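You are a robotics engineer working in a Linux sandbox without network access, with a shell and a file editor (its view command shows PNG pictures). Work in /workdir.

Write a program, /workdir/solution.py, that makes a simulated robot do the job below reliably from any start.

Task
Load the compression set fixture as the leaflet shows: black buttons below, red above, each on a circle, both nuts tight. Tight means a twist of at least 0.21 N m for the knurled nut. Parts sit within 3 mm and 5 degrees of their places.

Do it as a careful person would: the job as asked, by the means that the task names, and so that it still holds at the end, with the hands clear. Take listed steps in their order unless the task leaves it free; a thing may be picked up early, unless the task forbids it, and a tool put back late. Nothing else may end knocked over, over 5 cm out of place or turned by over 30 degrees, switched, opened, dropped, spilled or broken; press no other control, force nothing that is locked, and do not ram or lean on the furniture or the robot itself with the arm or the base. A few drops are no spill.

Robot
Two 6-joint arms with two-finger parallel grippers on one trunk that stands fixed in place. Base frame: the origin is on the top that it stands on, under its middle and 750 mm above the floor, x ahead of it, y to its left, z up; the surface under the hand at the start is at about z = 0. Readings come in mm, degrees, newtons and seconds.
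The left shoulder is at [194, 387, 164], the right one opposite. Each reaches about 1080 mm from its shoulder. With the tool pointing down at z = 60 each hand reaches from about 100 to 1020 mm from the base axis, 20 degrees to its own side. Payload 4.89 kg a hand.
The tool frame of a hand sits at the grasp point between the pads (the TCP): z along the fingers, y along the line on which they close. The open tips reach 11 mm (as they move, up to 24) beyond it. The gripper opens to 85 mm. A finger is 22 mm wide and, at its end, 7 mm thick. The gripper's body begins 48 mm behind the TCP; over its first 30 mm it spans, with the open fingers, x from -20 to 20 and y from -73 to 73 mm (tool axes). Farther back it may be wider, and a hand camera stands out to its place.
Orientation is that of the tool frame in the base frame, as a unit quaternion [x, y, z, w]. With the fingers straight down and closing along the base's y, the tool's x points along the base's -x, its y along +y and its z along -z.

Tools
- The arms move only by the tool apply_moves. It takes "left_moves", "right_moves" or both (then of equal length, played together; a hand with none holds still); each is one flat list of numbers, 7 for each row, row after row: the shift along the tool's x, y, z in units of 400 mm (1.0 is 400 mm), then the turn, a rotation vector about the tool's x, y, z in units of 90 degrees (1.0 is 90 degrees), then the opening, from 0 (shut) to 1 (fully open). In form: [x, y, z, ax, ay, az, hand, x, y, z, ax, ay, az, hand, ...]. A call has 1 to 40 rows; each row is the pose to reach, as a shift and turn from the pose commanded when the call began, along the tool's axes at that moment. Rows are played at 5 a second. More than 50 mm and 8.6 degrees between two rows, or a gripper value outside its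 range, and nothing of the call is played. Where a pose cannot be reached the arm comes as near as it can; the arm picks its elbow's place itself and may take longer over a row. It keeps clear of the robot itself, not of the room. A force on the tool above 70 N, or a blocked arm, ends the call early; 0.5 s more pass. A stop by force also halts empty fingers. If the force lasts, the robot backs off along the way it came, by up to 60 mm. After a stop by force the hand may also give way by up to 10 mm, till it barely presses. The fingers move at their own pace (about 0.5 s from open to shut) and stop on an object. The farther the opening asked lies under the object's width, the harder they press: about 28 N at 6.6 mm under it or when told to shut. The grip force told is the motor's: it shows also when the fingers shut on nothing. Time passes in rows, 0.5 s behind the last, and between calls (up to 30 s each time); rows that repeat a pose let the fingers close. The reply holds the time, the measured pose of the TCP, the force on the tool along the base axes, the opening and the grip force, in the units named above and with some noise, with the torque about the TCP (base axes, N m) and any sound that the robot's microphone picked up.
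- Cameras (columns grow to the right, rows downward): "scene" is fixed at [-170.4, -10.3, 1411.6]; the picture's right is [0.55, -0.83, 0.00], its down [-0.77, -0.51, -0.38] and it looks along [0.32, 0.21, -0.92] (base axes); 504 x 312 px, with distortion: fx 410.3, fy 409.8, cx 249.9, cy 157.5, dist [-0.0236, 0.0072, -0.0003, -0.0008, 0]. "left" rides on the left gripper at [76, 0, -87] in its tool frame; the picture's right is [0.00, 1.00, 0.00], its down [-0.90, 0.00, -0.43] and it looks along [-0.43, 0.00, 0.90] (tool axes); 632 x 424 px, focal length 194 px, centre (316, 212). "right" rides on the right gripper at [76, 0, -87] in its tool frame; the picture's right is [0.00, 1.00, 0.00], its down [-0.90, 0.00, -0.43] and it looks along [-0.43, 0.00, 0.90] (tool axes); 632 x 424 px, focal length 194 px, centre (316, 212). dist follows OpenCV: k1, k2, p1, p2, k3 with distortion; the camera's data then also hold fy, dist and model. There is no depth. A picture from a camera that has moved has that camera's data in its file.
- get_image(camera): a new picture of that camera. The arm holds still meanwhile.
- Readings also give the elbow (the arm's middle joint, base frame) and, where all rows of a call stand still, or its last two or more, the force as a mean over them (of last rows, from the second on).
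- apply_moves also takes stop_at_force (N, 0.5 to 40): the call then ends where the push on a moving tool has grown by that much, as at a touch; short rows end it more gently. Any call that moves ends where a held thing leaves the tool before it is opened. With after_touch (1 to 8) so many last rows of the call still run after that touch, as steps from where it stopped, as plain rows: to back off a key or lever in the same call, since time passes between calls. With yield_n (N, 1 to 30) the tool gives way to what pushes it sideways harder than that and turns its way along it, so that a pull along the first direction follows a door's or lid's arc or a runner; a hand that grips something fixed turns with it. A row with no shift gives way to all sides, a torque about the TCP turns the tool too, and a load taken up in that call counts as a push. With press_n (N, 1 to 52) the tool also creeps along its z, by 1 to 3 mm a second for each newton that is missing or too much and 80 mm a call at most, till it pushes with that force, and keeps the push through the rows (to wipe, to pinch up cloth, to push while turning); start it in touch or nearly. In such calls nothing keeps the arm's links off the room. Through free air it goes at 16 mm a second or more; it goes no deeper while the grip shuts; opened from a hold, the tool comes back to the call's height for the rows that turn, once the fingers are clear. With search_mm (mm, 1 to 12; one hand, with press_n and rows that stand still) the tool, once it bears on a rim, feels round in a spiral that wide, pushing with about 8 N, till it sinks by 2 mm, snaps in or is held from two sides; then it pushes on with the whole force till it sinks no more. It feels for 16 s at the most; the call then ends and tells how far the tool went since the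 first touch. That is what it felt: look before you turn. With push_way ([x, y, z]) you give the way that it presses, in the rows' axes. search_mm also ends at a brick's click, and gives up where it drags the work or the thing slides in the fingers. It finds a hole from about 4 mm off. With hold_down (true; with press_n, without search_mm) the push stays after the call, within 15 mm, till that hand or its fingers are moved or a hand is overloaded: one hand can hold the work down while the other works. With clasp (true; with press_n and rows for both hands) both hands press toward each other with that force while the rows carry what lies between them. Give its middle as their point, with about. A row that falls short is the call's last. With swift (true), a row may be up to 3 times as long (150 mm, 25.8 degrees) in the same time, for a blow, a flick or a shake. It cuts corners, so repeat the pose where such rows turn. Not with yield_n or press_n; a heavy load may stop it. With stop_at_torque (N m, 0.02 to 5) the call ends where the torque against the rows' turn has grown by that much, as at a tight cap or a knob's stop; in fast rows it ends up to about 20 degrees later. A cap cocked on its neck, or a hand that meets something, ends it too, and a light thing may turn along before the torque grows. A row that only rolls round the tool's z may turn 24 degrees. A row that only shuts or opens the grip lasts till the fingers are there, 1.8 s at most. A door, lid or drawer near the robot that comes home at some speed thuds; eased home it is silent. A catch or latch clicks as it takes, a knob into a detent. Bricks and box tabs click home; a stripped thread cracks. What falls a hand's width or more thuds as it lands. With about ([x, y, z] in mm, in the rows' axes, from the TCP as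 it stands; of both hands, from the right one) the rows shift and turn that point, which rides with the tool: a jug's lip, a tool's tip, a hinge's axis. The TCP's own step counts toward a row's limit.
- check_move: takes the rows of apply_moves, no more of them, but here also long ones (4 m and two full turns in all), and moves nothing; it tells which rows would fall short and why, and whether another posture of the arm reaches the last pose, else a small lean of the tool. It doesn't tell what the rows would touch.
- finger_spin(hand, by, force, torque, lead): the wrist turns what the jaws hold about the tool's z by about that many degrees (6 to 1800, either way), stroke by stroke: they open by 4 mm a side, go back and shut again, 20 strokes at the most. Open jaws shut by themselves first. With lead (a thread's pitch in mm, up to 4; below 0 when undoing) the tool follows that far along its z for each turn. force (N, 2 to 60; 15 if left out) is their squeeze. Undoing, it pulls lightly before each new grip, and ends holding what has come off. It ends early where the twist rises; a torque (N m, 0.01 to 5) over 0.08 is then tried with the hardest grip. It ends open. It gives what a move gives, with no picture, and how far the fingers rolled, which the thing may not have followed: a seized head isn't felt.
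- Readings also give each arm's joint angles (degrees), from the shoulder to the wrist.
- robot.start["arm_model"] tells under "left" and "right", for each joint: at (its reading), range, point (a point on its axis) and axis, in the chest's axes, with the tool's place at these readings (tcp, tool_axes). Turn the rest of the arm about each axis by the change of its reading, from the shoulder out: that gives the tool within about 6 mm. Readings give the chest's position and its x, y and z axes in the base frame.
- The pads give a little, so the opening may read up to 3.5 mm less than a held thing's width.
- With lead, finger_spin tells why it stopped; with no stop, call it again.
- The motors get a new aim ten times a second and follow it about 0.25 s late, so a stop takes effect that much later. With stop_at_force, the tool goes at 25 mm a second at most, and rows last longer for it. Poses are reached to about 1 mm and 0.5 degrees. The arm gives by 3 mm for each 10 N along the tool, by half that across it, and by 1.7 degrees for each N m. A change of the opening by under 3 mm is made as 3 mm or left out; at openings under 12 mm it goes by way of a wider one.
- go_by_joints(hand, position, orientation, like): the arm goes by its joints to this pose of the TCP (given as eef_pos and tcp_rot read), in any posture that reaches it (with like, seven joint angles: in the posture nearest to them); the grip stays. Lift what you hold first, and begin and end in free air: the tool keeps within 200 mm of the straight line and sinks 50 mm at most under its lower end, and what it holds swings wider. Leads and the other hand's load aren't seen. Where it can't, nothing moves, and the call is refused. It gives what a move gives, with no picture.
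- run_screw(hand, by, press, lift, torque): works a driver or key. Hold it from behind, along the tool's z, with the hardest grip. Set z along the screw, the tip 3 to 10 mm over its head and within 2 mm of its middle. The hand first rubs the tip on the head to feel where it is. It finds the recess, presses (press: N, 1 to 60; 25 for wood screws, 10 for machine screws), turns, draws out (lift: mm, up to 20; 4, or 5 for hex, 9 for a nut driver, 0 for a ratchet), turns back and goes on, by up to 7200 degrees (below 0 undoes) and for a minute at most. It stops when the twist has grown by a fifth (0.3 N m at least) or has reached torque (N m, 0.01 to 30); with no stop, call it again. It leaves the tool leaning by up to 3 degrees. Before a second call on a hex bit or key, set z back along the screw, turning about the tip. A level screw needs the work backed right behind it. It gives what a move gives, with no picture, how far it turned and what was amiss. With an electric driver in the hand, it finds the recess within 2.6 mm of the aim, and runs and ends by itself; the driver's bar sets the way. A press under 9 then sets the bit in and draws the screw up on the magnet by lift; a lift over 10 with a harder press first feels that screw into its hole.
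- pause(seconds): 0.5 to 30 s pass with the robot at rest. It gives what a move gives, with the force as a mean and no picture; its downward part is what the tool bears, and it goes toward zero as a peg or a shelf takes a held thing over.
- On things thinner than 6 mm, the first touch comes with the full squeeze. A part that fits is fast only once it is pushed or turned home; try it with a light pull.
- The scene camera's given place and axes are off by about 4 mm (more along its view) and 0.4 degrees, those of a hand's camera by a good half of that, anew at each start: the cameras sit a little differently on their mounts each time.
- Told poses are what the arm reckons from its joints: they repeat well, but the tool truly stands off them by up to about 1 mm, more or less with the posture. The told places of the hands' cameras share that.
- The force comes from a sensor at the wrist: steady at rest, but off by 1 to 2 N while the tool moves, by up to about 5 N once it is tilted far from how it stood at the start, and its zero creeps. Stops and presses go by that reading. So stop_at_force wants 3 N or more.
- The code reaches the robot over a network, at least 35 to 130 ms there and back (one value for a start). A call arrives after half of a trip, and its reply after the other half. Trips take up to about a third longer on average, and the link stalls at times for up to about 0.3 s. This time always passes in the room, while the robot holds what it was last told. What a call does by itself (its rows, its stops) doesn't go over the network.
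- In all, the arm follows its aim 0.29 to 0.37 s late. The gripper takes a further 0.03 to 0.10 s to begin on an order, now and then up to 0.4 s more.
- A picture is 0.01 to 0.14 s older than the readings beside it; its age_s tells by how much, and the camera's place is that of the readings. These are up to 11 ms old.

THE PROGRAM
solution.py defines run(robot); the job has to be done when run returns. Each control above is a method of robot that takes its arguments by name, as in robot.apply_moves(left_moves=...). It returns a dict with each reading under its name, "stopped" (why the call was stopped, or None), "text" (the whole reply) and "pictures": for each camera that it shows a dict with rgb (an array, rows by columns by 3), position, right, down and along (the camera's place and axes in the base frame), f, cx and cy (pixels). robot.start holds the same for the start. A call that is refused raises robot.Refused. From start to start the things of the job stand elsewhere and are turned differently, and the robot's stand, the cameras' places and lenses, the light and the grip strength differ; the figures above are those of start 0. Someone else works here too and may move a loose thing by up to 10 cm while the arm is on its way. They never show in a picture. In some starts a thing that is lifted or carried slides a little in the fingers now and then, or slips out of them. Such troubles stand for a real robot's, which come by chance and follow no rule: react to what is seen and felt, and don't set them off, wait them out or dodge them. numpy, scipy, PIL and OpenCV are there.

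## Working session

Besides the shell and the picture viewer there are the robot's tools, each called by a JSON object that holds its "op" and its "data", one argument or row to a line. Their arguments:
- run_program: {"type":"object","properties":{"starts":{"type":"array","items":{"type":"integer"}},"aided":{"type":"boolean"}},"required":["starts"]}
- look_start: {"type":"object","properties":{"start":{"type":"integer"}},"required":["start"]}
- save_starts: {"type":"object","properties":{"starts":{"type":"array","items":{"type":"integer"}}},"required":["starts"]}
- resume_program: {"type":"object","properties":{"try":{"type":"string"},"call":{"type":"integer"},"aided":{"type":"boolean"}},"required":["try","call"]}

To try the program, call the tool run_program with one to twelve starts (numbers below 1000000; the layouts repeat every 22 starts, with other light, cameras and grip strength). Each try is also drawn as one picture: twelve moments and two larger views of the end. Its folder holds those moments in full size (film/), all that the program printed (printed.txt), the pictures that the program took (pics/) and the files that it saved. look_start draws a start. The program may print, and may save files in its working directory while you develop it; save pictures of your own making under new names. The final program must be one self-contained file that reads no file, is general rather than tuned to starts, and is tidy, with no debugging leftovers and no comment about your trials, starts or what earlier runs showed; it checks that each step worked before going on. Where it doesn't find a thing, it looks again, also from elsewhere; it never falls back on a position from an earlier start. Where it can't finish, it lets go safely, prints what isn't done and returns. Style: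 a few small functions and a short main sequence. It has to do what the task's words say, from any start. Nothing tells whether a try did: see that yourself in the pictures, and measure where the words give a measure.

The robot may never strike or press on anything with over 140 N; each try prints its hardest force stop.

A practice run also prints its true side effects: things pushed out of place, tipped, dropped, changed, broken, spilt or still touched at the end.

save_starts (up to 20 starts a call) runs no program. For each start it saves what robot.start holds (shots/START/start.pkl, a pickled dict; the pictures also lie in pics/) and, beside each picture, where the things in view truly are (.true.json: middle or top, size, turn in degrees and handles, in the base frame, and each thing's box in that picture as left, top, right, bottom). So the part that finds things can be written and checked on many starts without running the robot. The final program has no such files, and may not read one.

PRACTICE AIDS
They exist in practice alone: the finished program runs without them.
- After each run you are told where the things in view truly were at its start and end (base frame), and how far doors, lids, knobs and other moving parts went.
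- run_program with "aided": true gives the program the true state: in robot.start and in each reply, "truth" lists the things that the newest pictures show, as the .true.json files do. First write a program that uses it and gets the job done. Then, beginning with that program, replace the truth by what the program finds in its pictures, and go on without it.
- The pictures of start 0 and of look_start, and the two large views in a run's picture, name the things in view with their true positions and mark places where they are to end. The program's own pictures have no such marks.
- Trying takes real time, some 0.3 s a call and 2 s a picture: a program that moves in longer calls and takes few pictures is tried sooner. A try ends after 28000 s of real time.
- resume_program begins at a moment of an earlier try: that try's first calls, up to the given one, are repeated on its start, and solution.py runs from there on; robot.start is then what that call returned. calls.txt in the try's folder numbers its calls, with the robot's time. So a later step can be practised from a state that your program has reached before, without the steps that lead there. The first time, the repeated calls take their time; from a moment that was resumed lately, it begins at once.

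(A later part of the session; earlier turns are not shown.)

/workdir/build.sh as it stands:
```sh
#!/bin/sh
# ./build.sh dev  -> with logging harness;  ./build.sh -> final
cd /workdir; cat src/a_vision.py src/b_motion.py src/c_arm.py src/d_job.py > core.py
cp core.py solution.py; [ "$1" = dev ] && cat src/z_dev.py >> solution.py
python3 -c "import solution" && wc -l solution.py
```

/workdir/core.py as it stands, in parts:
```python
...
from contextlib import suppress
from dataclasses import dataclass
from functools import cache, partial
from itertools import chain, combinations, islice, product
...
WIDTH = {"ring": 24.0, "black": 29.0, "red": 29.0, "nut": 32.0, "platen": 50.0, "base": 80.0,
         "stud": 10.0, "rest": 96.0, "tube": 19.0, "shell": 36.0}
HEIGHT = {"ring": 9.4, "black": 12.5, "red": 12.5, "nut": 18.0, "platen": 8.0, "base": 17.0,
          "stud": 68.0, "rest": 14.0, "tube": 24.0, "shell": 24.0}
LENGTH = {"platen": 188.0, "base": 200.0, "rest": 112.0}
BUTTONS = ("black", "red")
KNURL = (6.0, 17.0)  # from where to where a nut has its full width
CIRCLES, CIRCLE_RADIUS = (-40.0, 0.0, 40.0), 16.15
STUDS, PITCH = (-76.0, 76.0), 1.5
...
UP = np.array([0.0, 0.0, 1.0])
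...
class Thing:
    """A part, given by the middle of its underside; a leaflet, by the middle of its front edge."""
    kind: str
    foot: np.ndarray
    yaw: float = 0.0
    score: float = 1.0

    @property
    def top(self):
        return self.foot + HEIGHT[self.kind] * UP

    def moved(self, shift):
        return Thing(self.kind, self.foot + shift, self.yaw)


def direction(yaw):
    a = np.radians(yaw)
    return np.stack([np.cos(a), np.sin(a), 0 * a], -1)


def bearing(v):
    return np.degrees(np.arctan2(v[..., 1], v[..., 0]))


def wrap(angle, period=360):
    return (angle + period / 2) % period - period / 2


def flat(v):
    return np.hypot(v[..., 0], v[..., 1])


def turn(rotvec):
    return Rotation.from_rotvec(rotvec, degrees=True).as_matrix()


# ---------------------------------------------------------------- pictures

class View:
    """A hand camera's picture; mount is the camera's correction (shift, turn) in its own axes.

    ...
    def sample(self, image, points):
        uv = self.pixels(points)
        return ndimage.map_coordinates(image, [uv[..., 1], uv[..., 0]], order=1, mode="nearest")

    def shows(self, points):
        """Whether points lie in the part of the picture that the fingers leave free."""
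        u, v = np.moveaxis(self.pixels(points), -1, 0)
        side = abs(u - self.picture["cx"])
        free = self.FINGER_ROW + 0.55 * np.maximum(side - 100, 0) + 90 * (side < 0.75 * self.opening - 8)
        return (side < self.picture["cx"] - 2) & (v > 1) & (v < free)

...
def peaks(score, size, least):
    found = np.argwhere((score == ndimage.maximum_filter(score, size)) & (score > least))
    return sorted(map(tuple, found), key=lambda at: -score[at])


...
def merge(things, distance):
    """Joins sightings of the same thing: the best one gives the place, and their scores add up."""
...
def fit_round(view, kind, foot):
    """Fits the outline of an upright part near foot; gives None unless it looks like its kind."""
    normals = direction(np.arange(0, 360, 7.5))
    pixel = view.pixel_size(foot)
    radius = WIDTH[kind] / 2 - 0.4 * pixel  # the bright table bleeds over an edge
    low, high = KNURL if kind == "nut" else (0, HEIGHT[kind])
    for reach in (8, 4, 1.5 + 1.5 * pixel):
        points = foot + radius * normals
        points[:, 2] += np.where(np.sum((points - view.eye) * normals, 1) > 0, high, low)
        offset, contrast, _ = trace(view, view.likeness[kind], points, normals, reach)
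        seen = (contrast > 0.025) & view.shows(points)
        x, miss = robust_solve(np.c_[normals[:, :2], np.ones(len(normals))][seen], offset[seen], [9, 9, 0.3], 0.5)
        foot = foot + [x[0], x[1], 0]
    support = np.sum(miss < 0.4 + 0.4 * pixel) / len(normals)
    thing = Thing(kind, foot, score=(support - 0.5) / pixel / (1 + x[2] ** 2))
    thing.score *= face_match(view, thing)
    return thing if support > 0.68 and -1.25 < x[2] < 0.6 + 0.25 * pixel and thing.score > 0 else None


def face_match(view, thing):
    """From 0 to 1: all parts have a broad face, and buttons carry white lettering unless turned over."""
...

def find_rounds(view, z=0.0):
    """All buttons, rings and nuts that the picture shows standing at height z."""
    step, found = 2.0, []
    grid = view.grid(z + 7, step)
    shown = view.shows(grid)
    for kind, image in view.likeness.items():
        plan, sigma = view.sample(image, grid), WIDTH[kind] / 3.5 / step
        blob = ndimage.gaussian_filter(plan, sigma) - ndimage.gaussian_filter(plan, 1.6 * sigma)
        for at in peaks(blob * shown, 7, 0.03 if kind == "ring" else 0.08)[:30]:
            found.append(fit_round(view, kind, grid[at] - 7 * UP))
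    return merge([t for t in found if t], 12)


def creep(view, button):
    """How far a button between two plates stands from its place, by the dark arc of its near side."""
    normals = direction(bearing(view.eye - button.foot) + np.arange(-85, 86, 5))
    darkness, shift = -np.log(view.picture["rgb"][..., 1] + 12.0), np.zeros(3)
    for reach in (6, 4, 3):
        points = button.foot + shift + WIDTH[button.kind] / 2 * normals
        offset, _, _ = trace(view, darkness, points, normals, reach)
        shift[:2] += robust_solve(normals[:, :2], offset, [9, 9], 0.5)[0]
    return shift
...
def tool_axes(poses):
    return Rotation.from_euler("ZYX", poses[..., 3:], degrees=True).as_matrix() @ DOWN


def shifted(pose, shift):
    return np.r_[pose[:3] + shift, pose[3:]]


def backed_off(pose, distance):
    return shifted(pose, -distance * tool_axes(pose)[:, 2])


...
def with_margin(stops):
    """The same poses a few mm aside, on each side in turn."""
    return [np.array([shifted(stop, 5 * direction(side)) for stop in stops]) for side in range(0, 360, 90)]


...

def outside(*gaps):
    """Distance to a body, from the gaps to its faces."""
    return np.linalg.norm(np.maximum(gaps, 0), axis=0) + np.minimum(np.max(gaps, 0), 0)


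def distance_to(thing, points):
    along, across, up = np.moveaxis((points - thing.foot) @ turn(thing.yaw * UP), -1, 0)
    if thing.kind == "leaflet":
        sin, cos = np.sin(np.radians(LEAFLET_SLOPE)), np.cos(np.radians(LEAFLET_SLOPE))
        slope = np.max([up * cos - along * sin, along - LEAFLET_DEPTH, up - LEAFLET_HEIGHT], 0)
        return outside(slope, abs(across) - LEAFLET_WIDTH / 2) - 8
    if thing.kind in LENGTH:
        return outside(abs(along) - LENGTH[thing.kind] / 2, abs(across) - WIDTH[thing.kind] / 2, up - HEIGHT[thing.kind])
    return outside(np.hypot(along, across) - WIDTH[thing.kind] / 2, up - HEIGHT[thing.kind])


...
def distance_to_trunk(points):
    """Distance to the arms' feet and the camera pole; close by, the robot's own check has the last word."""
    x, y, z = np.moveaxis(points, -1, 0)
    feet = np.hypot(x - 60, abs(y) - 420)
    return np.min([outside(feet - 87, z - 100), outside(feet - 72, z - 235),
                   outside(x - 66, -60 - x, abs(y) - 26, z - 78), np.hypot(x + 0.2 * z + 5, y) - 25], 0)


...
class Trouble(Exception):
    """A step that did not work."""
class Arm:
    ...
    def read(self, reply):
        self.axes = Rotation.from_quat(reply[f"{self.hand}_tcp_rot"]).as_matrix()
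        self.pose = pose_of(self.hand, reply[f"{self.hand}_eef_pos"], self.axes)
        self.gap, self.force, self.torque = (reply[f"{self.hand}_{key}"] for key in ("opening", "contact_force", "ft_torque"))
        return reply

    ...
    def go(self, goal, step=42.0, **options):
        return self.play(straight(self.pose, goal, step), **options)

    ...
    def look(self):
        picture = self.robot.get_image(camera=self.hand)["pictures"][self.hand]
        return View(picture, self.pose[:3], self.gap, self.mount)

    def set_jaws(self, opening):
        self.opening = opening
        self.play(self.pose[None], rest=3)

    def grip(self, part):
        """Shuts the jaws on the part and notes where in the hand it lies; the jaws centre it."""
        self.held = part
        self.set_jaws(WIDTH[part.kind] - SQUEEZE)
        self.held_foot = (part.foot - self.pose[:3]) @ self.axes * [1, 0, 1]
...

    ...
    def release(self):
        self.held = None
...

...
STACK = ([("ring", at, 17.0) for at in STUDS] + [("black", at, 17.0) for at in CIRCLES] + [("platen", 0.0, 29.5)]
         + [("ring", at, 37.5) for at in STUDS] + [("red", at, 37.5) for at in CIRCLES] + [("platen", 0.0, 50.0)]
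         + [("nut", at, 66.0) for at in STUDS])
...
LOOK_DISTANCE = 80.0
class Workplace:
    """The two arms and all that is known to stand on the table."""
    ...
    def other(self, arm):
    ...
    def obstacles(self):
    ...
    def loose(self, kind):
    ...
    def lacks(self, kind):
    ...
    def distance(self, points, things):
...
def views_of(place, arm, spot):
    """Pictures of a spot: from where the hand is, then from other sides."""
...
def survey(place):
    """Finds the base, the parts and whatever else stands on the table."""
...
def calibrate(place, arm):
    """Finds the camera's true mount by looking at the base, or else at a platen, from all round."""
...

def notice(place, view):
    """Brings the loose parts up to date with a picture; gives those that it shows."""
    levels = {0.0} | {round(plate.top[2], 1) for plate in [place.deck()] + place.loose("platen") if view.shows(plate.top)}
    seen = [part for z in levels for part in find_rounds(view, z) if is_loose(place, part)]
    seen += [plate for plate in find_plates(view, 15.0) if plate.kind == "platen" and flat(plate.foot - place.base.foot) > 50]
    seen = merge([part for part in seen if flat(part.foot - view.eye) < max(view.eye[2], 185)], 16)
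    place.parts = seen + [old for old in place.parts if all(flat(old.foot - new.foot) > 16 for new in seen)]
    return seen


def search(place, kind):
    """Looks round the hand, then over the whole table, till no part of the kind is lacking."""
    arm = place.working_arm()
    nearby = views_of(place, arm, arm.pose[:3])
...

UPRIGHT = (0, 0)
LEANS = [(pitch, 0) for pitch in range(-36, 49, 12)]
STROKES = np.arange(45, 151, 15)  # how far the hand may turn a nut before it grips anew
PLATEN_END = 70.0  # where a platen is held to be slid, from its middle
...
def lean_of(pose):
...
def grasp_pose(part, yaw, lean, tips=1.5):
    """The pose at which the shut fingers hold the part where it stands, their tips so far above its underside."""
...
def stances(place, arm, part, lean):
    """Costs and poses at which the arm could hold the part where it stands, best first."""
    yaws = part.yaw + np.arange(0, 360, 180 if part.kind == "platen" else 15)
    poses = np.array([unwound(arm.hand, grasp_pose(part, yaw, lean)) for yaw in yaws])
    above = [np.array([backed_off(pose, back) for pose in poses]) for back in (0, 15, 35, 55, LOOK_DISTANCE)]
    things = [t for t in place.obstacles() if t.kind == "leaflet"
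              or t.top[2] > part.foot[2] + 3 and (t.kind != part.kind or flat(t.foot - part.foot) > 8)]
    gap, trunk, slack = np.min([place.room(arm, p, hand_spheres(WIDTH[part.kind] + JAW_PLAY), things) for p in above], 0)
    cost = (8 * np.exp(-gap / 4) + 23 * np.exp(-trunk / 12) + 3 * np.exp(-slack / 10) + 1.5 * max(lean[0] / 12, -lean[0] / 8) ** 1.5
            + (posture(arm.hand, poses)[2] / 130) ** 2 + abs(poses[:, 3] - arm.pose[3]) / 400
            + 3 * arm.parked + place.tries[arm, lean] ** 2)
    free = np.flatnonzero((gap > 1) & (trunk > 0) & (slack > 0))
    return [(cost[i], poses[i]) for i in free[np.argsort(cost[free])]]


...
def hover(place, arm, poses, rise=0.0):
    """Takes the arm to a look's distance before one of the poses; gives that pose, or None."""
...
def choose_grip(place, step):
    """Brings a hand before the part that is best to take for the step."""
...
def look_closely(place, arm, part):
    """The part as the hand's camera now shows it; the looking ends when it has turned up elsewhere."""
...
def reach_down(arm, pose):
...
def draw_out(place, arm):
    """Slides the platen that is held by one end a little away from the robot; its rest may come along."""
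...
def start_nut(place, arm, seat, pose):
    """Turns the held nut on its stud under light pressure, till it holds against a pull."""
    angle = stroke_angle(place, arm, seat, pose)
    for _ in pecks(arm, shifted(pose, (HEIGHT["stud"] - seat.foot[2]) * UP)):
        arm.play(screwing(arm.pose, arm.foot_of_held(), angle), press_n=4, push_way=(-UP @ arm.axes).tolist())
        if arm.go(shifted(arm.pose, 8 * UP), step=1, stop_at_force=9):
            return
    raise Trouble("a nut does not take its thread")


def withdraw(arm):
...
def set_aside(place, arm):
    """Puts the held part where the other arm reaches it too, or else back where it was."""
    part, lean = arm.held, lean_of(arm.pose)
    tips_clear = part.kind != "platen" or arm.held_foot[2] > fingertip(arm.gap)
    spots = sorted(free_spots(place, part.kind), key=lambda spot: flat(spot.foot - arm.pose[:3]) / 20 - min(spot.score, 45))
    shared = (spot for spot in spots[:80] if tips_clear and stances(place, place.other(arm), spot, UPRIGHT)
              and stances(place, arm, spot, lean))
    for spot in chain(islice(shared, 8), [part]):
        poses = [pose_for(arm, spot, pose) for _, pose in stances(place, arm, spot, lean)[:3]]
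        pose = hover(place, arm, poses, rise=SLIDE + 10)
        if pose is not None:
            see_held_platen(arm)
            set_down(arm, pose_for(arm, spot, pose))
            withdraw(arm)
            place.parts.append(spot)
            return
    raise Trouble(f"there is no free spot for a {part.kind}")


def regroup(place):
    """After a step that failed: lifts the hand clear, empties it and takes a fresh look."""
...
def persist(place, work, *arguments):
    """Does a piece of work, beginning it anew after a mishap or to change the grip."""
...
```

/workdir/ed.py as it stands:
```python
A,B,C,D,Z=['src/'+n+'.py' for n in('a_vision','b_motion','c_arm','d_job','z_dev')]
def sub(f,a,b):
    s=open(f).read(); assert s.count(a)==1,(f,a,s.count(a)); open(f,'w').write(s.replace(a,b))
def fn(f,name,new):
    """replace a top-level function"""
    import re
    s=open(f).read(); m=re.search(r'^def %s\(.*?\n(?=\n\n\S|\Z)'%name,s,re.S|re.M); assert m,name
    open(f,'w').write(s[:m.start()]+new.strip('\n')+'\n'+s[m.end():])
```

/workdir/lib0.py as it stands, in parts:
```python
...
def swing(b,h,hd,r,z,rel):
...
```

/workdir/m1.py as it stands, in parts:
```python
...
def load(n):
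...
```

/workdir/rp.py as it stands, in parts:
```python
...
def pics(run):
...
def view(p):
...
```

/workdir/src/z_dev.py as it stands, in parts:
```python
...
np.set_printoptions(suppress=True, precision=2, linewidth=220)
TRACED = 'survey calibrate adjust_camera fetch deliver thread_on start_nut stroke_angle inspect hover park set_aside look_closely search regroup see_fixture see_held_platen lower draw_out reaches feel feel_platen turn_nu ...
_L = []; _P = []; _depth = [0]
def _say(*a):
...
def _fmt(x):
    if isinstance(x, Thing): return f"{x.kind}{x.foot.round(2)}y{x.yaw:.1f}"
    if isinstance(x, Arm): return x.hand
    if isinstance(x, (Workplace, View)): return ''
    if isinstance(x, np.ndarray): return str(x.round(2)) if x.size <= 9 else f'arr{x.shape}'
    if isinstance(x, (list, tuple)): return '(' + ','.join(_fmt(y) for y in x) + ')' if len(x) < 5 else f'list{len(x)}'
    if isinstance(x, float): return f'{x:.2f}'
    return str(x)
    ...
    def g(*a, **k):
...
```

```bash
cd /workdir && python3 - <<'EOF'
from ed import *
sub(A,'from dataclasses import dataclass\n','from dataclasses import dataclass, replace\n')
sub(A,'''BUTTONS = ("black", "red")
''','''BUTTONS = ("black", "red")
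UPRIGHT, ON_EDGE, TURNED_OVER = 0, 90, 180
''')
sub(A,'''    score: float = 1.0

    @property
    def top(self):
        return self.foot + HEIGHT[self.kind] * UP

    def moved(self, shift):
        return Thing(self.kind, self.foot + shift, self.yaw)
''','''    score: float = 1.0
    tilt: int = UPRIGHT  # on its edge, a round part has its axis along yaw

    @property
    def height(self):
        return (WIDTH if self.tilt == ON_EDGE else HEIGHT)[self.kind]

    @property
    def top(self):
        return self.foot + self.height * UP

    @property
    def oblong(self):
        return self.kind in LENGTH or self.tilt == ON_EDGE

    def moved(self, shift):
        return replace(self, foot=self.foot + shift)
''')
sub(A,'''def turn(rotvec):
    return Rotation.from_rotvec(rotvec, degrees=True).as_matrix()
''','''def turn(rotvec):
    return Rotation.from_rotvec(rotvec, degrees=True).as_matrix()


def outside(*gaps):
    """Distance to a body, from the gaps to its faces."""
    return np.linalg.norm(np.maximum(gaps, 0), axis=0) + np.minimum(np.max(gaps, 0), 0)
''')
sub(B,'''def outside(*gaps):
    """Distance to a body, from the gaps to its faces."""
    return np.linalg.norm(np.maximum(gaps, 0), axis=0) + np.minimum(np.max(gaps, 0), 0)


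''','')
sub(B,'''up - HEIGHT[thing.kind])
    return outside(np.hypot(along, across) - WIDTH[thing.kind] / 2, up - HEIGHT[thing.kind])''','''up - thing.height)
    return outside(np.hypot(along, across) - WIDTH[thing.kind] / 2, up - thing.height)''')
sub(A,'''    thing.score *= face_match(view, thing)
    return thing if support > 0.68 and -1.25 < x[2] < 0.6 + 0.25 * pixel and thing.score > 0 else None
''','''    return judge_face(view, thing) if support > 0.68 and -1.25 < x[2] < 0.6 + 0.25 * pixel else None
''')
fn(A,'face_match','''
def judge_face(view, thing):
    """The part, if it has a broad face as all of them do; buttons carry white lettering unless turned over."""
    def face(image, radii):
        return view.sample(image, thing.top + np.array(radii)[:, None, None] * direction(np.arange(0, 360, 15)))

    rim = np.array([0.7, 0.8]) * WIDTH[thing.kind] / 2
    lettering = np.percentile(face(view.grey, [2, 4, 6, 8]), 85) - np.median(face(view.grey, rim))
    filled = np.percentile(face(view.likeness[thing.kind], rim), 30) > (0.3 if thing.kind in ("black", "nut") else 0.15)
    if thing.kind in BUTTONS and lettering < 0.15:
        thing.tilt = TURNED_OVER
    if thing.kind == "black" and lettering < 0.3:
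        thing.score *= 0.4
    return thing if filled and (thing.kind != "nut" or lettering < 0.3) else None


def blobs(view, kind, z):
    """Points at height z where the picture shows a spot of about the kind's colour and size."""
    step = 2.0
    grid = view.grid(z, step)
    plan, sigma = view.sample(view.likeness[kind], grid), WIDTH[kind] / 3.5 / step
    blob = ndimage.gaussian_filter(plan, sigma) - ndimage.gaussian_filter(plan, 1.6 * sigma)
    return [grid[at] for at in peaks(blob * view.shows(grid), 7, 0.03 if kind == "ring" else 0.08)[:30]]
''')
fn(A,'find_rounds','''
def find_rounds(view, z=0.0):
    """All buttons, rings and nuts that the picture shows lying flat at height z."""
    found = [fit_round(view, kind, spot - 7 * UP) for kind in view.likeness for spot in blobs(view, kind, z + 7)]
    return merge([t for t in found if t], 12)


def fit_on_edge(view, kind, middle):
    """A round part on its edge with about that middle; score tells how well its outline matches."""
    window = np.moveaxis(np.mgrid[-34:35, -34:35, 0:1], 0, -1)[:, :, 0]
    plan = view.sample(view.likeness[kind], middle + window).astype(np.float32)
    sight = (middle - view.eye) / np.linalg.norm(middle - view.eye)
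    rays, fits = window[8:-8, 8:-8] + np.linspace(-24, 24, 25)[:, None, None, None] * sight, []
    for yaw in range(0, 180, 5):
        along, across, up = np.moveaxis(rays @ turn(yaw * UP), -1, 0)
        miss = outside(abs(along) - HEIGHT[kind] / 2, np.hypot(across, up) - WIDTH[kind] / 2).min(0)
        match = cv2.matchTemplate(plan, np.clip(0.3 - miss / 2, 0, 1).astype(np.float32), cv2.TM_CCOEFF_NORMED)
        shift = np.array(np.unravel_index(match.argmax(), match.shape)) - 8
        fits.append(Thing(kind, np.r_[middle[:2] + shift, 0], yaw, match.max(), ON_EDGE))
    return max(fits, key=lambda fit: fit.score)
''')
# job
sub(D,'''UPRIGHT = (0, 0)
LEANS = [(pitch, 0) for pitch in range(-36, 49, 12)]
''','''NO_LEAN = (0, 0)
LEANS = [(pitch, 0) for pitch in range(-36, 49, 12)]
TIPPING_LEANS = (60, 0), (-30, 0)  # the hand swings from the one to the other to tip a part by a quarter turn
''')
sub(D,'stances(place, place.other(arm), spot, UPRIGHT)','stances(place, place.other(arm), spot, NO_LEAN)')
sub(D,'180 if part.kind == "platen" else 15)','180 if part.oblong else 15)')
sub(D,'''    place.parts = seen + [old for old in place.parts if all(flat(old.foot - new.foot) > 16 for new in seen)]
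    return seen
''','''    place.parts = seen + [old for old in place.parts if all(flat(old.foot - new.foot) > 16 for new in seen)]
    for kind in filter(place.lacks, view.likeness):
        if fallen := find_on_edge(place, view, kind):
            seen.append(fallen)
            place.parts.append(fallen)
    return seen
''')
sub(D,'''def notice(place, view):
''','''def find_on_edge(place, view, kind):
    """A part of the kind that has come to stand on its edge where nothing else is known to be, or None."""
    spots = [spot for spot in blobs(view, kind, WIDTH[kind] / 2) if flat(spot - view.eye) < view.eye[2]
             and min(place.distance(spot[None], place.obstacles())[0], distance_to_trunk(spot)) > 5]
    fits = [fit_on_edge(view, kind, spot) for spot in spots]
    return max((fit for fit in fits if fit.score > 0.85), key=lambda fit: fit.score, default=None)


def notice(place, view):
''')
fn(D,'fetch','''
def lies_collar_up(arm, pose):
    """Whether the nut that the pose would grip is turned over, by the width of its top."""
    opening = arm.opening
    reach_down(arm, shifted(pose, 12 * UP))
    arm.set_jaws(WIDTH["nut"] / 2)
    narrow = WIDTH["nut"] / 2 + 2 < arm.gap < WIDTH["nut"] - 4
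    arm.set_jaws(opening)
    arm.go(backed_off(pose, LOOK_DISTANCE))
    return narrow


def tip_over(arm, part, yaw):
    """Tips a round part by a quarter turn where it lies; gives it as it lies then."""
    tipped = replace(part, yaw=yaw, tilt=part.tilt - ON_EDGE)
    pose, swung = grasp_pose(part, yaw, TIPPING_LEANS[0], max(part.height / 2 - 7, 1.5)), np.r_[0, 0, 0, yaw, TIPPING_LEANS[1]]
    reach_down(arm, pose)
    arm.grip(part)
    middle = arm.held_foot + part.height / 2 * UP @ arm.axes
    swung[:3] = part.foot + tipped.height / 2 * UP - tool_axes(swung) @ middle
    arm.go(shifted(pose, 25 * UP), rest=0)
    arm.go(shifted(swung, 20 * UP))
    arm.go(shifted(swung, -4 * UP), step=2, stop_at_force=5)
    arm.release()
    arm.go(backed_off(arm.pose, 26), rest=0)
    return tipped


def turn_up(place, arm, part):
    """Stands a fallen part upright again; tells whether there was room for that."""
    firsts, lasts = (stances(place, arm, part, lean) for lean in TIPPING_LEANS)
    swings = [(cost + more, pose, swung) for (cost, pose), (more, swung) in product(firsts, lasts) if abs(pose[3] - swung[3]) < 1]
    for _, pose, swung in sorted(swings, key=lambda swing: swing[0])[:4] if part.foot[2] == 0 else []:
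        if hover(place, arm, [pose]) is not None and all(map(arm.can_follow, with_margin([pose, swung]))):
            place.parts.remove(part)
            while part.tilt != UPRIGHT:
                part = tip_over(arm, part, pose[3])
            place.parts.append(part)
            return True
    return False


def fetch(place, step):
    """Picks up a part for the step; gives the arm that holds it and the hand's lean."""
    if place.lacks(step[0]):
        search(place, step[0])
    arm, pose, part, off_centre, direct = choose_grip(place, step)
    part, lean = look_closely(place, arm, part), lean_of(pose)
    yaw = pose[3] + wrap(part.yaw - pose[3], 180) if part.oblong else pose[3]
    on_rest = part.kind == "platen" and part.foot[2] > HEIGHT["rest"] - 3
    pose = grasp_pose(part.moved(off_centre), yaw, lean, tips=-5 if on_rest and direct else 1.5)
    if part.kind == "nut" and part.tilt == UPRIGHT and hover(place, arm, [pose]) is not None and lies_collar_up(arm, pose):
        part.tilt = TURNED_OVER
    if part.tilt != UPRIGHT and turn_up(place, arm, part):
        raise Trouble(f"a {part.kind} had fallen over")
    if hover(place, arm, [pose]) is None:
        raise Trouble(f"a {part.kind} cannot be reached")
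    place.parts.remove(part)
    reach_down(arm, pose)
    arm.grip(part)
    if off_centre.any():
        draw_out(place, arm)
        raise Trouble("a platen lies too near the robot to be lifted")
    arm.go(backed_off(pose, LOOK_DISTANCE))
    if part.tilt != UPRIGHT:
        raise Trouble(f"there is no room to turn a {part.kind} up")
    return arm, lean
''')
sub(D,'''        if arm.go(shifted(arm.pose, 8 * UP), step=1, stop_at_force=9):
            return''','''        if arm.go(shifted(arm.pose, 8 * UP), step=1, stop_at_force=9) and arm.pose[2] > pose[2] - 4:
            return''')
sub(Z,"draw_out reaches","draw_out lies_collar_up tip_over turn_up find_on_edge reaches")
sub(Z,'''y{x.yaw:.1f}"''','''y{x.yaw:.1f}" + (f"T{x.tilt}s{x.score:.2f}" if x.tilt else '')''')
EOF
cat > exp_g.py <<'EOF'

# experiment: tip parts over on purpose, photograph them, then let the normal flow right them
def spoil(place, kind, tilt):
    step = [s for s in STACK if s[0] == kind][0]
    arm, pose, part, _, _ = choose_grip(place, step)
    part = look_closely(place, arm, part)
    firsts, lasts = (stances(place, arm, part, lean) for lean in TIPPING_LEANS)
    swings = [(cost + more, pose, swung) for (cost, pose), (more, swung) in product(firsts, lasts) if abs(pose[3] - swung[3]) < 1]
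    for _, pose, swung in sorted(swings, key=lambda swing: swing[0])[:4]:
        if hover(place, arm, [pose]) is not None and all(map(arm.can_follow, with_margin([pose, swung]))):
            break
    place.parts.remove(part)
    part.tilt = 180
    for _ in range(tilt // 90):
        part = tip_over(arm, part, pose[3])
    withdraw(arm)
    for v in islice(views_of(place, arm, part.foot), 4): pass
    return part, step

def right(place, step, foot):
    others = [p for p in place.loose(step[0])]
    def work(place):
        if place.lacks(step[0]): search(place, step[0])
        hidden = [p for p in place.loose(step[0]) if any(flat(p.foot - o.foot) < 10 for o in others)]
        for p in place.loose(step[0]):
            if p not in hidden: place.only = p
        return fetch(place, step)
    arm, lean = persist(place, work)
    set_aside(place, arm); arm.look(); place.only = None

_grips = grips
def grips(place, step):
    return [g for g in _grips(place, step) if getattr(place, 'only', None) in (None, g[3])]

def run(robot):
    place = Workplace(robot)
    survey(place)
    for arm in reversed(place.arms):
        calibrate(place, arm)
    for kind, tilt in (("nut", 180), ("black", 90), ("ring", 90), ("red", 180), ("nut", 90), ("red", 90)):
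        try:
            _say('=====', kind, tilt)
            part, step = spoil(place, kind, tilt)
            right(place, step, part.foot)
        except Trouble as e:
            _say('FAILED', e); place.only = None; regroup(place)
EOF
./build.sh dev && cat core.py exp_g.py src/z_dev.py > solution.py && python3 -c "import solution"; cp core.py /tmp/core_now.py
```

```text
1480 solution.py
```

{"op": "run_program", "data": {
  "starts": [0,5],
  "aided": true
}}

```text
start 0: the program ran to its end; ended at 968 s after 599 calls; force stops 0; side effects: none; picture: runs/039_start0/film.png
truly, at the start (base frame, mm): fixture base middle [290.0, 245.0, 34.0], turned -90.0 degrees; set button middle [137.0, 277.0, 6.0], turned 77.0 degrees; set button middle [466.0, -18.0, 6.0], turned -141.0 degrees; set button middle [158.0, -69.0, 6.0], turned 26.0 degrees; spacer ring middle [408.0, -5.0, 5.0], turned -12.0 degrees; spacer ring middle [523.0, -45.0, 5.0], turned -114.0 degrees; platen middle [303.0, 462.0, 18.0], turned -73.0 degrees; set button middle [384.0, 296.0, 6.0], turned 155.0 degrees; set button middle [129.0, 147.0, 6.0], turned 118.0 degrees; set button middle [319.0, 43.0, 6.0], turned 23.0 degrees; spacer ring middle [189.0, 167.0, 5.0], turned 136.0 degrees; spacer ring middle [373.0, 41.0, 5.0], turned -45.0 degrees; platen middle [395.0, 490.0, 18.0], turned -73.0 degrees; knurled nut middle [193.0, 304.0, 9.0], turned -124.0 degrees; knurled nut middle [402.0, 239.0, 9.0], turned 7.0 degrees; leaflet middle [599.0, 259.0, 133.0], turned -94.0 degrees
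truly, at the end (base frame, mm): fixture base middle [290.0, 245.0, 34.0], turned -90.0 degrees; set button middle [137.0, 277.0, 6.0], turned 77.0 degrees; set button middle [405.0, 120.0, 14.0], turned -60.0 degrees; set button middle [158.0, -69.0, 6.0], turned 26.0 degrees; spacer ring middle [408.0, -5.0, 5.0], turned -12.0 degrees; spacer ring middle [330.0, -30.0, 5.0], turned -159.0 degrees; platen middle [303.0, 462.0, 18.0], turned -73.0 degrees; set button middle [383.0, 297.0, 6.0], turned 153.0 degrees; set button middle [129.0, 147.0, 6.0], turned 118.0 degrees; set button middle [286.0, 60.0, 6.0], turned 41.0 degrees; spacer ring middle [189.0, 167.0, 5.0], turned 136.0 degrees; spacer ring middle [373.0, 41.0, 5.0], turned -45.0 degrees; platen middle [395.0, 490.0, 18.0], turned -73.0 degrees; knurled nut middle [193.0, 304.0, 9.0], turned -124.0 degrees; knurled nut middle [405.0, 210.0, 9.0], turned 40.0 degrees; inner tube middle [310.0, -129.0, 12.0], turned -90.0 degrees
loaded 0 sim 968s calls 599 pics 94 real 922s

start 5: the program ran to its end; ended at 829 s after 548 calls; force stops 0; side effects: none; picture: runs/039_start5/film.png
truly, at the start (base frame, mm): fixture base middle [332.0, 337.0, 34.0], turned -91.0 degrees; set button middle [190.0, 309.0, 6.0], turned 157.0 degrees; set button middle [437.0, 78.0, 6.0], turned -162.0 degrees; set button middle [166.0, 113.0, 6.0], turned -112.0 degrees; spacer ring middle [423.0, 307.0, 5.0], turned 83.0 degrees; spacer ring middle [192.0, 363.0, 5.0], turned -120.0 degrees; platen middle [231.0, 620.0, 18.0], turned -90.0 degrees; set button middle [254.0, 298.0, 6.0], turned 18.0 degrees; set button middle [253.0, 370.0, 6.0], turned -159.0 degrees; set button middle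 [152.0, 4.0, 6.0], turned 155.0 degrees; spacer ring middle [407.0, 425.0, 5.0], turned 19.0 degrees; spacer ring middle [259.0, 227.0, 5.0], turned 84.0 degrees; platen middle [327.0, 621.0, 18.0], turned -90.0 degrees; knurled nut middle [395.0, 508.0, 9.0], turned -134.0 degrees; knurled nut middle [211.0, 167.0, 9.0], turned 88.0 degrees; plate rest middle [279.0, 621.0, 7.0], turned -90.0 degrees
truly, at the end (base frame, mm): 
loaded 0 sim 829s calls 548 pics 74 real 780s
```

```bash
cd /workdir && cat > t36.py <<'EOF'
import sys,re,pickle,numpy as np
for run in sys.argv[1:]:
    d='runs/'+run; P=pickle.load(open(d+'/pics.pkl','rb')); print('#####',run); last=None
    for i,l in enumerate(open(d+'/log.txt').read().split('\n')):
        s=re.sub(r' +',' ',l.strip())
        if s.startswith(('=====','FAILED','!!','< look_closely','< tip_over','< lies_','< turn_up','> turn_up','> search','> set_aside','Trace')) or s.startswith('> find_on_edge') and 'None' not in s: print(i+1,s[:130])
        m=re.search(r'#\d+ pic (\d+)',s)
        if m:
            t=[(q['name'].split()[-1],*[int(x) for x in q['centre']],int(q['yaw']),q['tilt']) for q in P[int(m[1])]['truth'] or [] if q.get('tilt',0)>8 and 'leaflet' not in q['name']]
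            if t!=last and P[int(m[1])]['truth']: print('      pic',m[1],t); last=t
EOF
python3 t36.py 039_start0 039_start5
```

```text
##### 039_start0
      pic 0 []
60 ===== nut 180
68 < look_closely nut[401.99 239.77 0. ]y0.0
81 < tip_over nut[401.99 239.77 0. ]y-75.0T90s0.37
91 < tip_over nut[401.99 239.77 0. ]y-75.0
102 > search nut
112 < look_closely nut[400.33 240.63 0. ]y0.0
120 < lies_collar_up True
121 > turn_up left nut[400.33 240.63 0. ]y0.0T180s0.34
131 !! TROUBLE a nut did not stay in the hand
144 < look_closely nut[396.56 267.09 0. ]y0.0
152 < lies_collar_up False
159 > set_aside left
173 ===== black 90
180 < look_closely black[466.38 -17.64 0. ]y0.0
195 < tip_over black[466.38 -17.64 0. ]y-90.0T90s0.47
      pic 31 [('button', 466, -18, 15, -180, 90)]
206 > search black
208 > find_on_edge black -> black[466.45 -17.86 0. ]y90.0T90s0.98
217 > find_on_edge black -> black[466.02 -18.64 0. ]y90.0T90s0.97
218 < look_closely black[466.02 -18.64 0. ]y90.0T90s0.97
219 > turn_up left black[466.02 -18.64 0. ]y90.0T90s0.97
225 < turn_up False
231 !! TROUBLE there is no room to turn a black up
234 > set_aside left
      pic 37 [('button', 404, 121, 15, -134, 90)]
254 > find_on_edge black -> black[404.75 120.4 0. ]y135.0T90s0.98
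255 < look_closely black[404.75 120.4 0. ]y135.0T90s0.98
256 > turn_up left black[404.75 120.4 0. ]y135.0T90s0.98 -> False
262 !! TROUBLE there is no room to turn a black up
265 > set_aside left
      pic 39 [('button', 404, 121, 14, -135, 90)]
287 > find_on_edge black -> black[405.04 120.36 0. ]y135.0T90s0.99
288 < look_closely black[405.04 120.36 0. ]y135.0T90s0.99
289 > turn_up left black[405.04 120.36 0. ]y135.0T90s0.99 -> False
295 !! TROUBLE there is no room to turn a black up
298 > set_aside left
318 > find_on_edge black -> black[404.15 120.28 0. ]y135.0T90s0.98
319 < look_closely black[404.15 120.28 0. ]y135.0T90s0.98
320 > turn_up left black[404.15 120.28 0. ]y135.0T90s0.98 -> False
326 !! TROUBLE there is no room to turn a black up
329 > set_aside left
      pic 43 [('button', 405, 121, 14, -135, 90)]
356 > find_on_edge black -> black[406.02 120.41 0. ]y135.0T90s0.95
357 < look_closely black[406.02 120.41 0. ]y135.0T90s0.95
358 > turn_up right black[406.02 120.41 0. ]y135.0T90s0.95 -> False
366 !! TROUBLE there is no room to turn a black up
369 > set_aside right
      pic 45 [('button', 405, 120, 14, -60, 90)]
391 > find_on_edge black -> black[405.02 120.44 0. ]y30.0T90s0.95
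392 < look_closely black[405.02 120.44 0. ]y30.0T90s0.95
393 > turn_up right black[405.02 120.44 0. ]y30.0T90s0.95 -> False
399 !! TROUBLE there is no room to turn a black up
402 > set_aside right
424 > find_on_edge black -> black[405.01 119.81 0. ]y30.0T90s0.98
425 < look_closely black[405.01 119.81 0. ]y30.0T90s0.98
426 > turn_up right black[405.01 119.81 0. ]y30.0T90s0.98 -> False
432 !! TROUBLE there is no room to turn a black up
435 > set_aside right
455 > find_on_edge black -> black[404.65 120.21 0. ]y30.0T90s0.97
456 < look_closely black[404.65 120.21 0. ]y30.0T90s0.97
457 > turn_up right black[404.65 120.21 0. ]y30.0T90s0.97 -> False
463 !! TROUBLE there is no room to turn a black up
464 FAILED there is no room to turn a black up
467 > set_aside right
482 ===== ring 90
489 < look_closely ring[523.37 -44.87 0. ]y0.0
499 < tip_over ring[523.37 -44.87 0. ]y30.0T90s0.39
      pic 53 [('button', 405, 120, 14, -60, 90), ('ring', 523, -45, 12, -59, 90)]
510 > search ring
512 > find_on_edge ring -> ring[523.76 -44.51 0. ]y30.0T90s0.98
521 > find_on_edge ring -> ring[523.02 -45.01 0. ]y30.0T90s0.96
522 < look_closely ring[523.02 -45.01 0. ]y30.0T90s0.96
523 > turn_up right ring[523.02 -45.01 0. ]y30.0T90s0.96 -> False
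529 !! TROUBLE there is no room to turn a ring up
532 > set_aside right
      pic 59 [('button', 405, 120, 14, -60, 90), ('ring', 332, -33, 12, -60, 90)]
552 > find_on_edge ring -> ring[332.32 -33.43 0. ]y30.0T90s0.97
553 < look_closely ring[332.32 -33.43 0. ]y30.0T90s0.97
554 > turn_up right ring[332.32 -33.43 0. ]y30.0T90s0.97 -> False
560 !! TROUBLE a ring did not stay in the hand
      pic 61 [('button', 405, 120, 14, -60, 90)]
573 < look_closely ring[345.97 -34.61 0. ]y0.0
580 > set_aside right
594 ===== red 180
601 < look_closely red[319.11 42.77 0. ]y0.0
614 < tip_over red[319.11 42.77 0. ]y-15.0T90s0.46
624 < tip_over red[319.11 42.77 0. ]y-15.0
      pic 65 [('button', 405, 120, 14, -60, 90), ('button', 319, 43, 6, 132, 180)]
635 > search red
647 < look_closely red[318.85 42.75 0. ]y0.0T180s0.43
648 > turn_up right red[318.85 42.75 0. ]y0.0T180s0.43
661 < tip_over red[318.85 42.75 0. ]y-15.0T90s0.43
671 < tip_over red[318.85 42.75 0. ]y-15.0
672 < turn_up True
673 !! TROUBLE a red had fallen over
      pic 71 [('button', 405, 120, 14, -60, 90)]
688 < look_closely red[319.05 42.52 0. ]y0.0
695 > set_aside right
709 ===== nut 90
716 > find_on_edge black -> black[404.95 120.33 0. ]y30.0T90s0.98
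732 !! TROUBLE a nut is not where it was
733 FAILED a nut is not where it was
739 ===== red 90
746 < look_closely red[284.78 45.13 0. ]y0.0
759 < tip_over red[284.78 45.13 0. ]y-15.0T90s0.46
      pic 83 [('button', 405, 120, 14, -60, 90), ('button', 285, 47, 15, 75, 90)]
770 > search red
772 > find_on_edge red -> red[286.05 46.82 0. ]y165.0T90s0.99
781 > find_on_edge red -> red[286.16 46.7 0. ]y165.0T90s0.97
782 < look_closely red[286.16 46.7 0. ]y165.0T90s0.97
783 > turn_up right red[286.16 46.7 0. ]y165.0T90s0.97
796 < tip_over red[286.16 46.7 0. ]y-15.0
797 < turn_up True
798 !! TROUBLE a red had fallen over
811 < look_closely red[285.83 47.07 0. ]y0.0T180s0.45
812 > turn_up right red[285.83 47.07 0. ]y0.0T180s0.45
825 < tip_over red[285.83 47.07 0. ]y-15.0T90s0.45
835 < tip_over red[285.83 47.07 0. ]y-15.0
836 < turn_up True
837 !! TROUBLE a red had fallen over
      pic 91 [('button', 405, 120, 14, -60, 90)]
850 < look_closely red[285.5 47.42 0. ]y0.0
857 > set_aside right
##### 039_start5
      pic 0 []
60 ===== nut 180
67 < look_closely nut[394.27 508.45 0. ]y0.0
80 < tip_over nut[394.27 508.45 0. ]y-75.0T90s0.43
90 < tip_over nut[394.27 508.45 0. ]y-75.0
      pic 21 [('nut', 394, 509, 9, 153, 180)]
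109 < look_closely nut[210.41 168.55 0. ]y0.0
117 < lies_collar_up False
124 > set_aside left
138 ===== black 90
145 < look_closely black[436.85 79.04 0. ]y0.0
158 < tip_over black[436.85 79.04 0. ]y-75.0T90s0.46
      pic 28 [('button', 439, 79, 15, -165, 90), ('nut', 394, 509, 9, 153, 180)]
169 > search black
171 > find_on_edge black -> black[439.74 79.8 0. ]y105.0T90s0.98
180 > find_on_edge black -> black[440.25 79.66 0. ]y105.0T90s0.97
181 < look_closely black[440.25 79.66 0. ]y105.0T90s0.97
182 > turn_up left black[440.25 79.66 0. ]y105.0T90s0.97
195 < tip_over black[440.25 79.66 0. ]y-75.0
196 < turn_up True
197 !! TROUBLE a black had fallen over
      pic 34 [('button', 440, 79, 6, -175, 180), ('nut', 394, 509, 9, 153, 180)]
210 < look_closely black[439.87 80.38 0. ]y0.0T180s0.18
211 > turn_up left black[439.87 80.38 0. ]y0.0T180s0.18
224 < tip_over black[439.87 80.38 0. ]y-90.0T90s0.18
234 < tip_over black[439.87 80.38 0. ]y-90.0
235 < turn_up True
236 !! TROUBLE a black had fallen over
      pic 36 [('nut', 394, 509, 9, 153, 180)]
249 < look_closely black[439.96 81.46 0. ]y0.0
256 > set_aside left
270 ===== ring 90
277 < look_closely ring[422.08 308.4 0. ]y0.0
290 < tip_over ring[422.08 308.4 0. ]y-75.0T90s0.46
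      pic 40 [('ring', 418, 307, 12, 16, 90), ('nut', 394, 509, 9, 153, 180)]
301 > search ring
303 > find_on_edge ring -> ring[416.98 308.06 0. ]y105.0T90s0.93
312 > find_on_edge ring -> ring[417.58 308.43 0. ]y105.0T90s0.93
313 < look_closely ring[417.58 308.43 0. ]y105.0T90s0.93
314 > turn_up left ring[417.58 308.43 0. ]y105.0T90s0.93
327 < tip_over ring[417.58 308.43 0. ]y-75.0
328 < turn_up True
329 !! TROUBLE a ring had fallen over
      pic 46 [('ring', 416, 311, 5, -28, 180), ('nut', 394, 509, 9, 153, 180)]
342 < look_closely ring[416.05 311.46 0. ]y0.0
349 > set_aside left
363 ===== red 180
370 < look_closely red[152.67 5.03 0. ]y0.0
393 < tip_over red[152.67 5.03 0. ]y-75.0T90s0.44
403 < tip_over red[152.67 5.03 0. ]y-75.0
414 > search red
424 < look_closely red[153.3 5.39 0. ]y0.0T180s0.39
425 > turn_up left red[153.3 5.39 0. ]y0.0T180s0.39
448 < tip_over red[153.3 5.39 0. ]y-75.0T90s0.39
458 < tip_over red[153.3 5.39 0. ]y-75.0
459 < turn_up True
460 !! TROUBLE a red had fallen over
473 < look_closely red[152.89 5.8 0. ]y0.0
480 > set_aside left
494 ===== nut 90
501 < look_closely nut[255.11 149.31 0. ]y0.0
516 < tip_over nut[255.11 149.31 0. ]y-165.0T90s0.47
536 < look_closely nut[390.65 509.2 0. ]y0.0
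544 < lies_collar_up True
545 > turn_up left nut[390.65 509.2 0. ]y0.0T180s0.35
553 !! TROUBLE something is in the fingers' way
567 < look_closely nut[390.69 508.72 0. ]y0.0
575 < lies_collar_up True
576 > turn_up left nut[390.69 508.72 0. ]y0.0T180s0.35
584 !! TROUBLE something is in the fingers' way
598 < look_closely nut[392.04 509.72 0. ]y0.0
606 < lies_collar_up True
607 > turn_up left nut[392.04 509.72 0. ]y0.0T180s0.38
620 < tip_over nut[392.04 509.72 0. ]y-75.0T90s0.38
630 < tip_over nut[392.04 509.72 0. ]y-75.0
631 < turn_up True
632 !! TROUBLE a nut had fallen over
645 < look_closely nut[391.89 510.4 0. ]y0.0
653 < lies_collar_up False
660 > set_aside left
674 ===== red 90
687 < look_closely red[254.92 297.81 0. ]y0.0
703 !! TROUBLE a red did not stay in the hand
704 FAILED a red did not stay in the hand
709 > find_on_edge red -> red[248.7 295.76 0. ]y25.0T90s0.87
```

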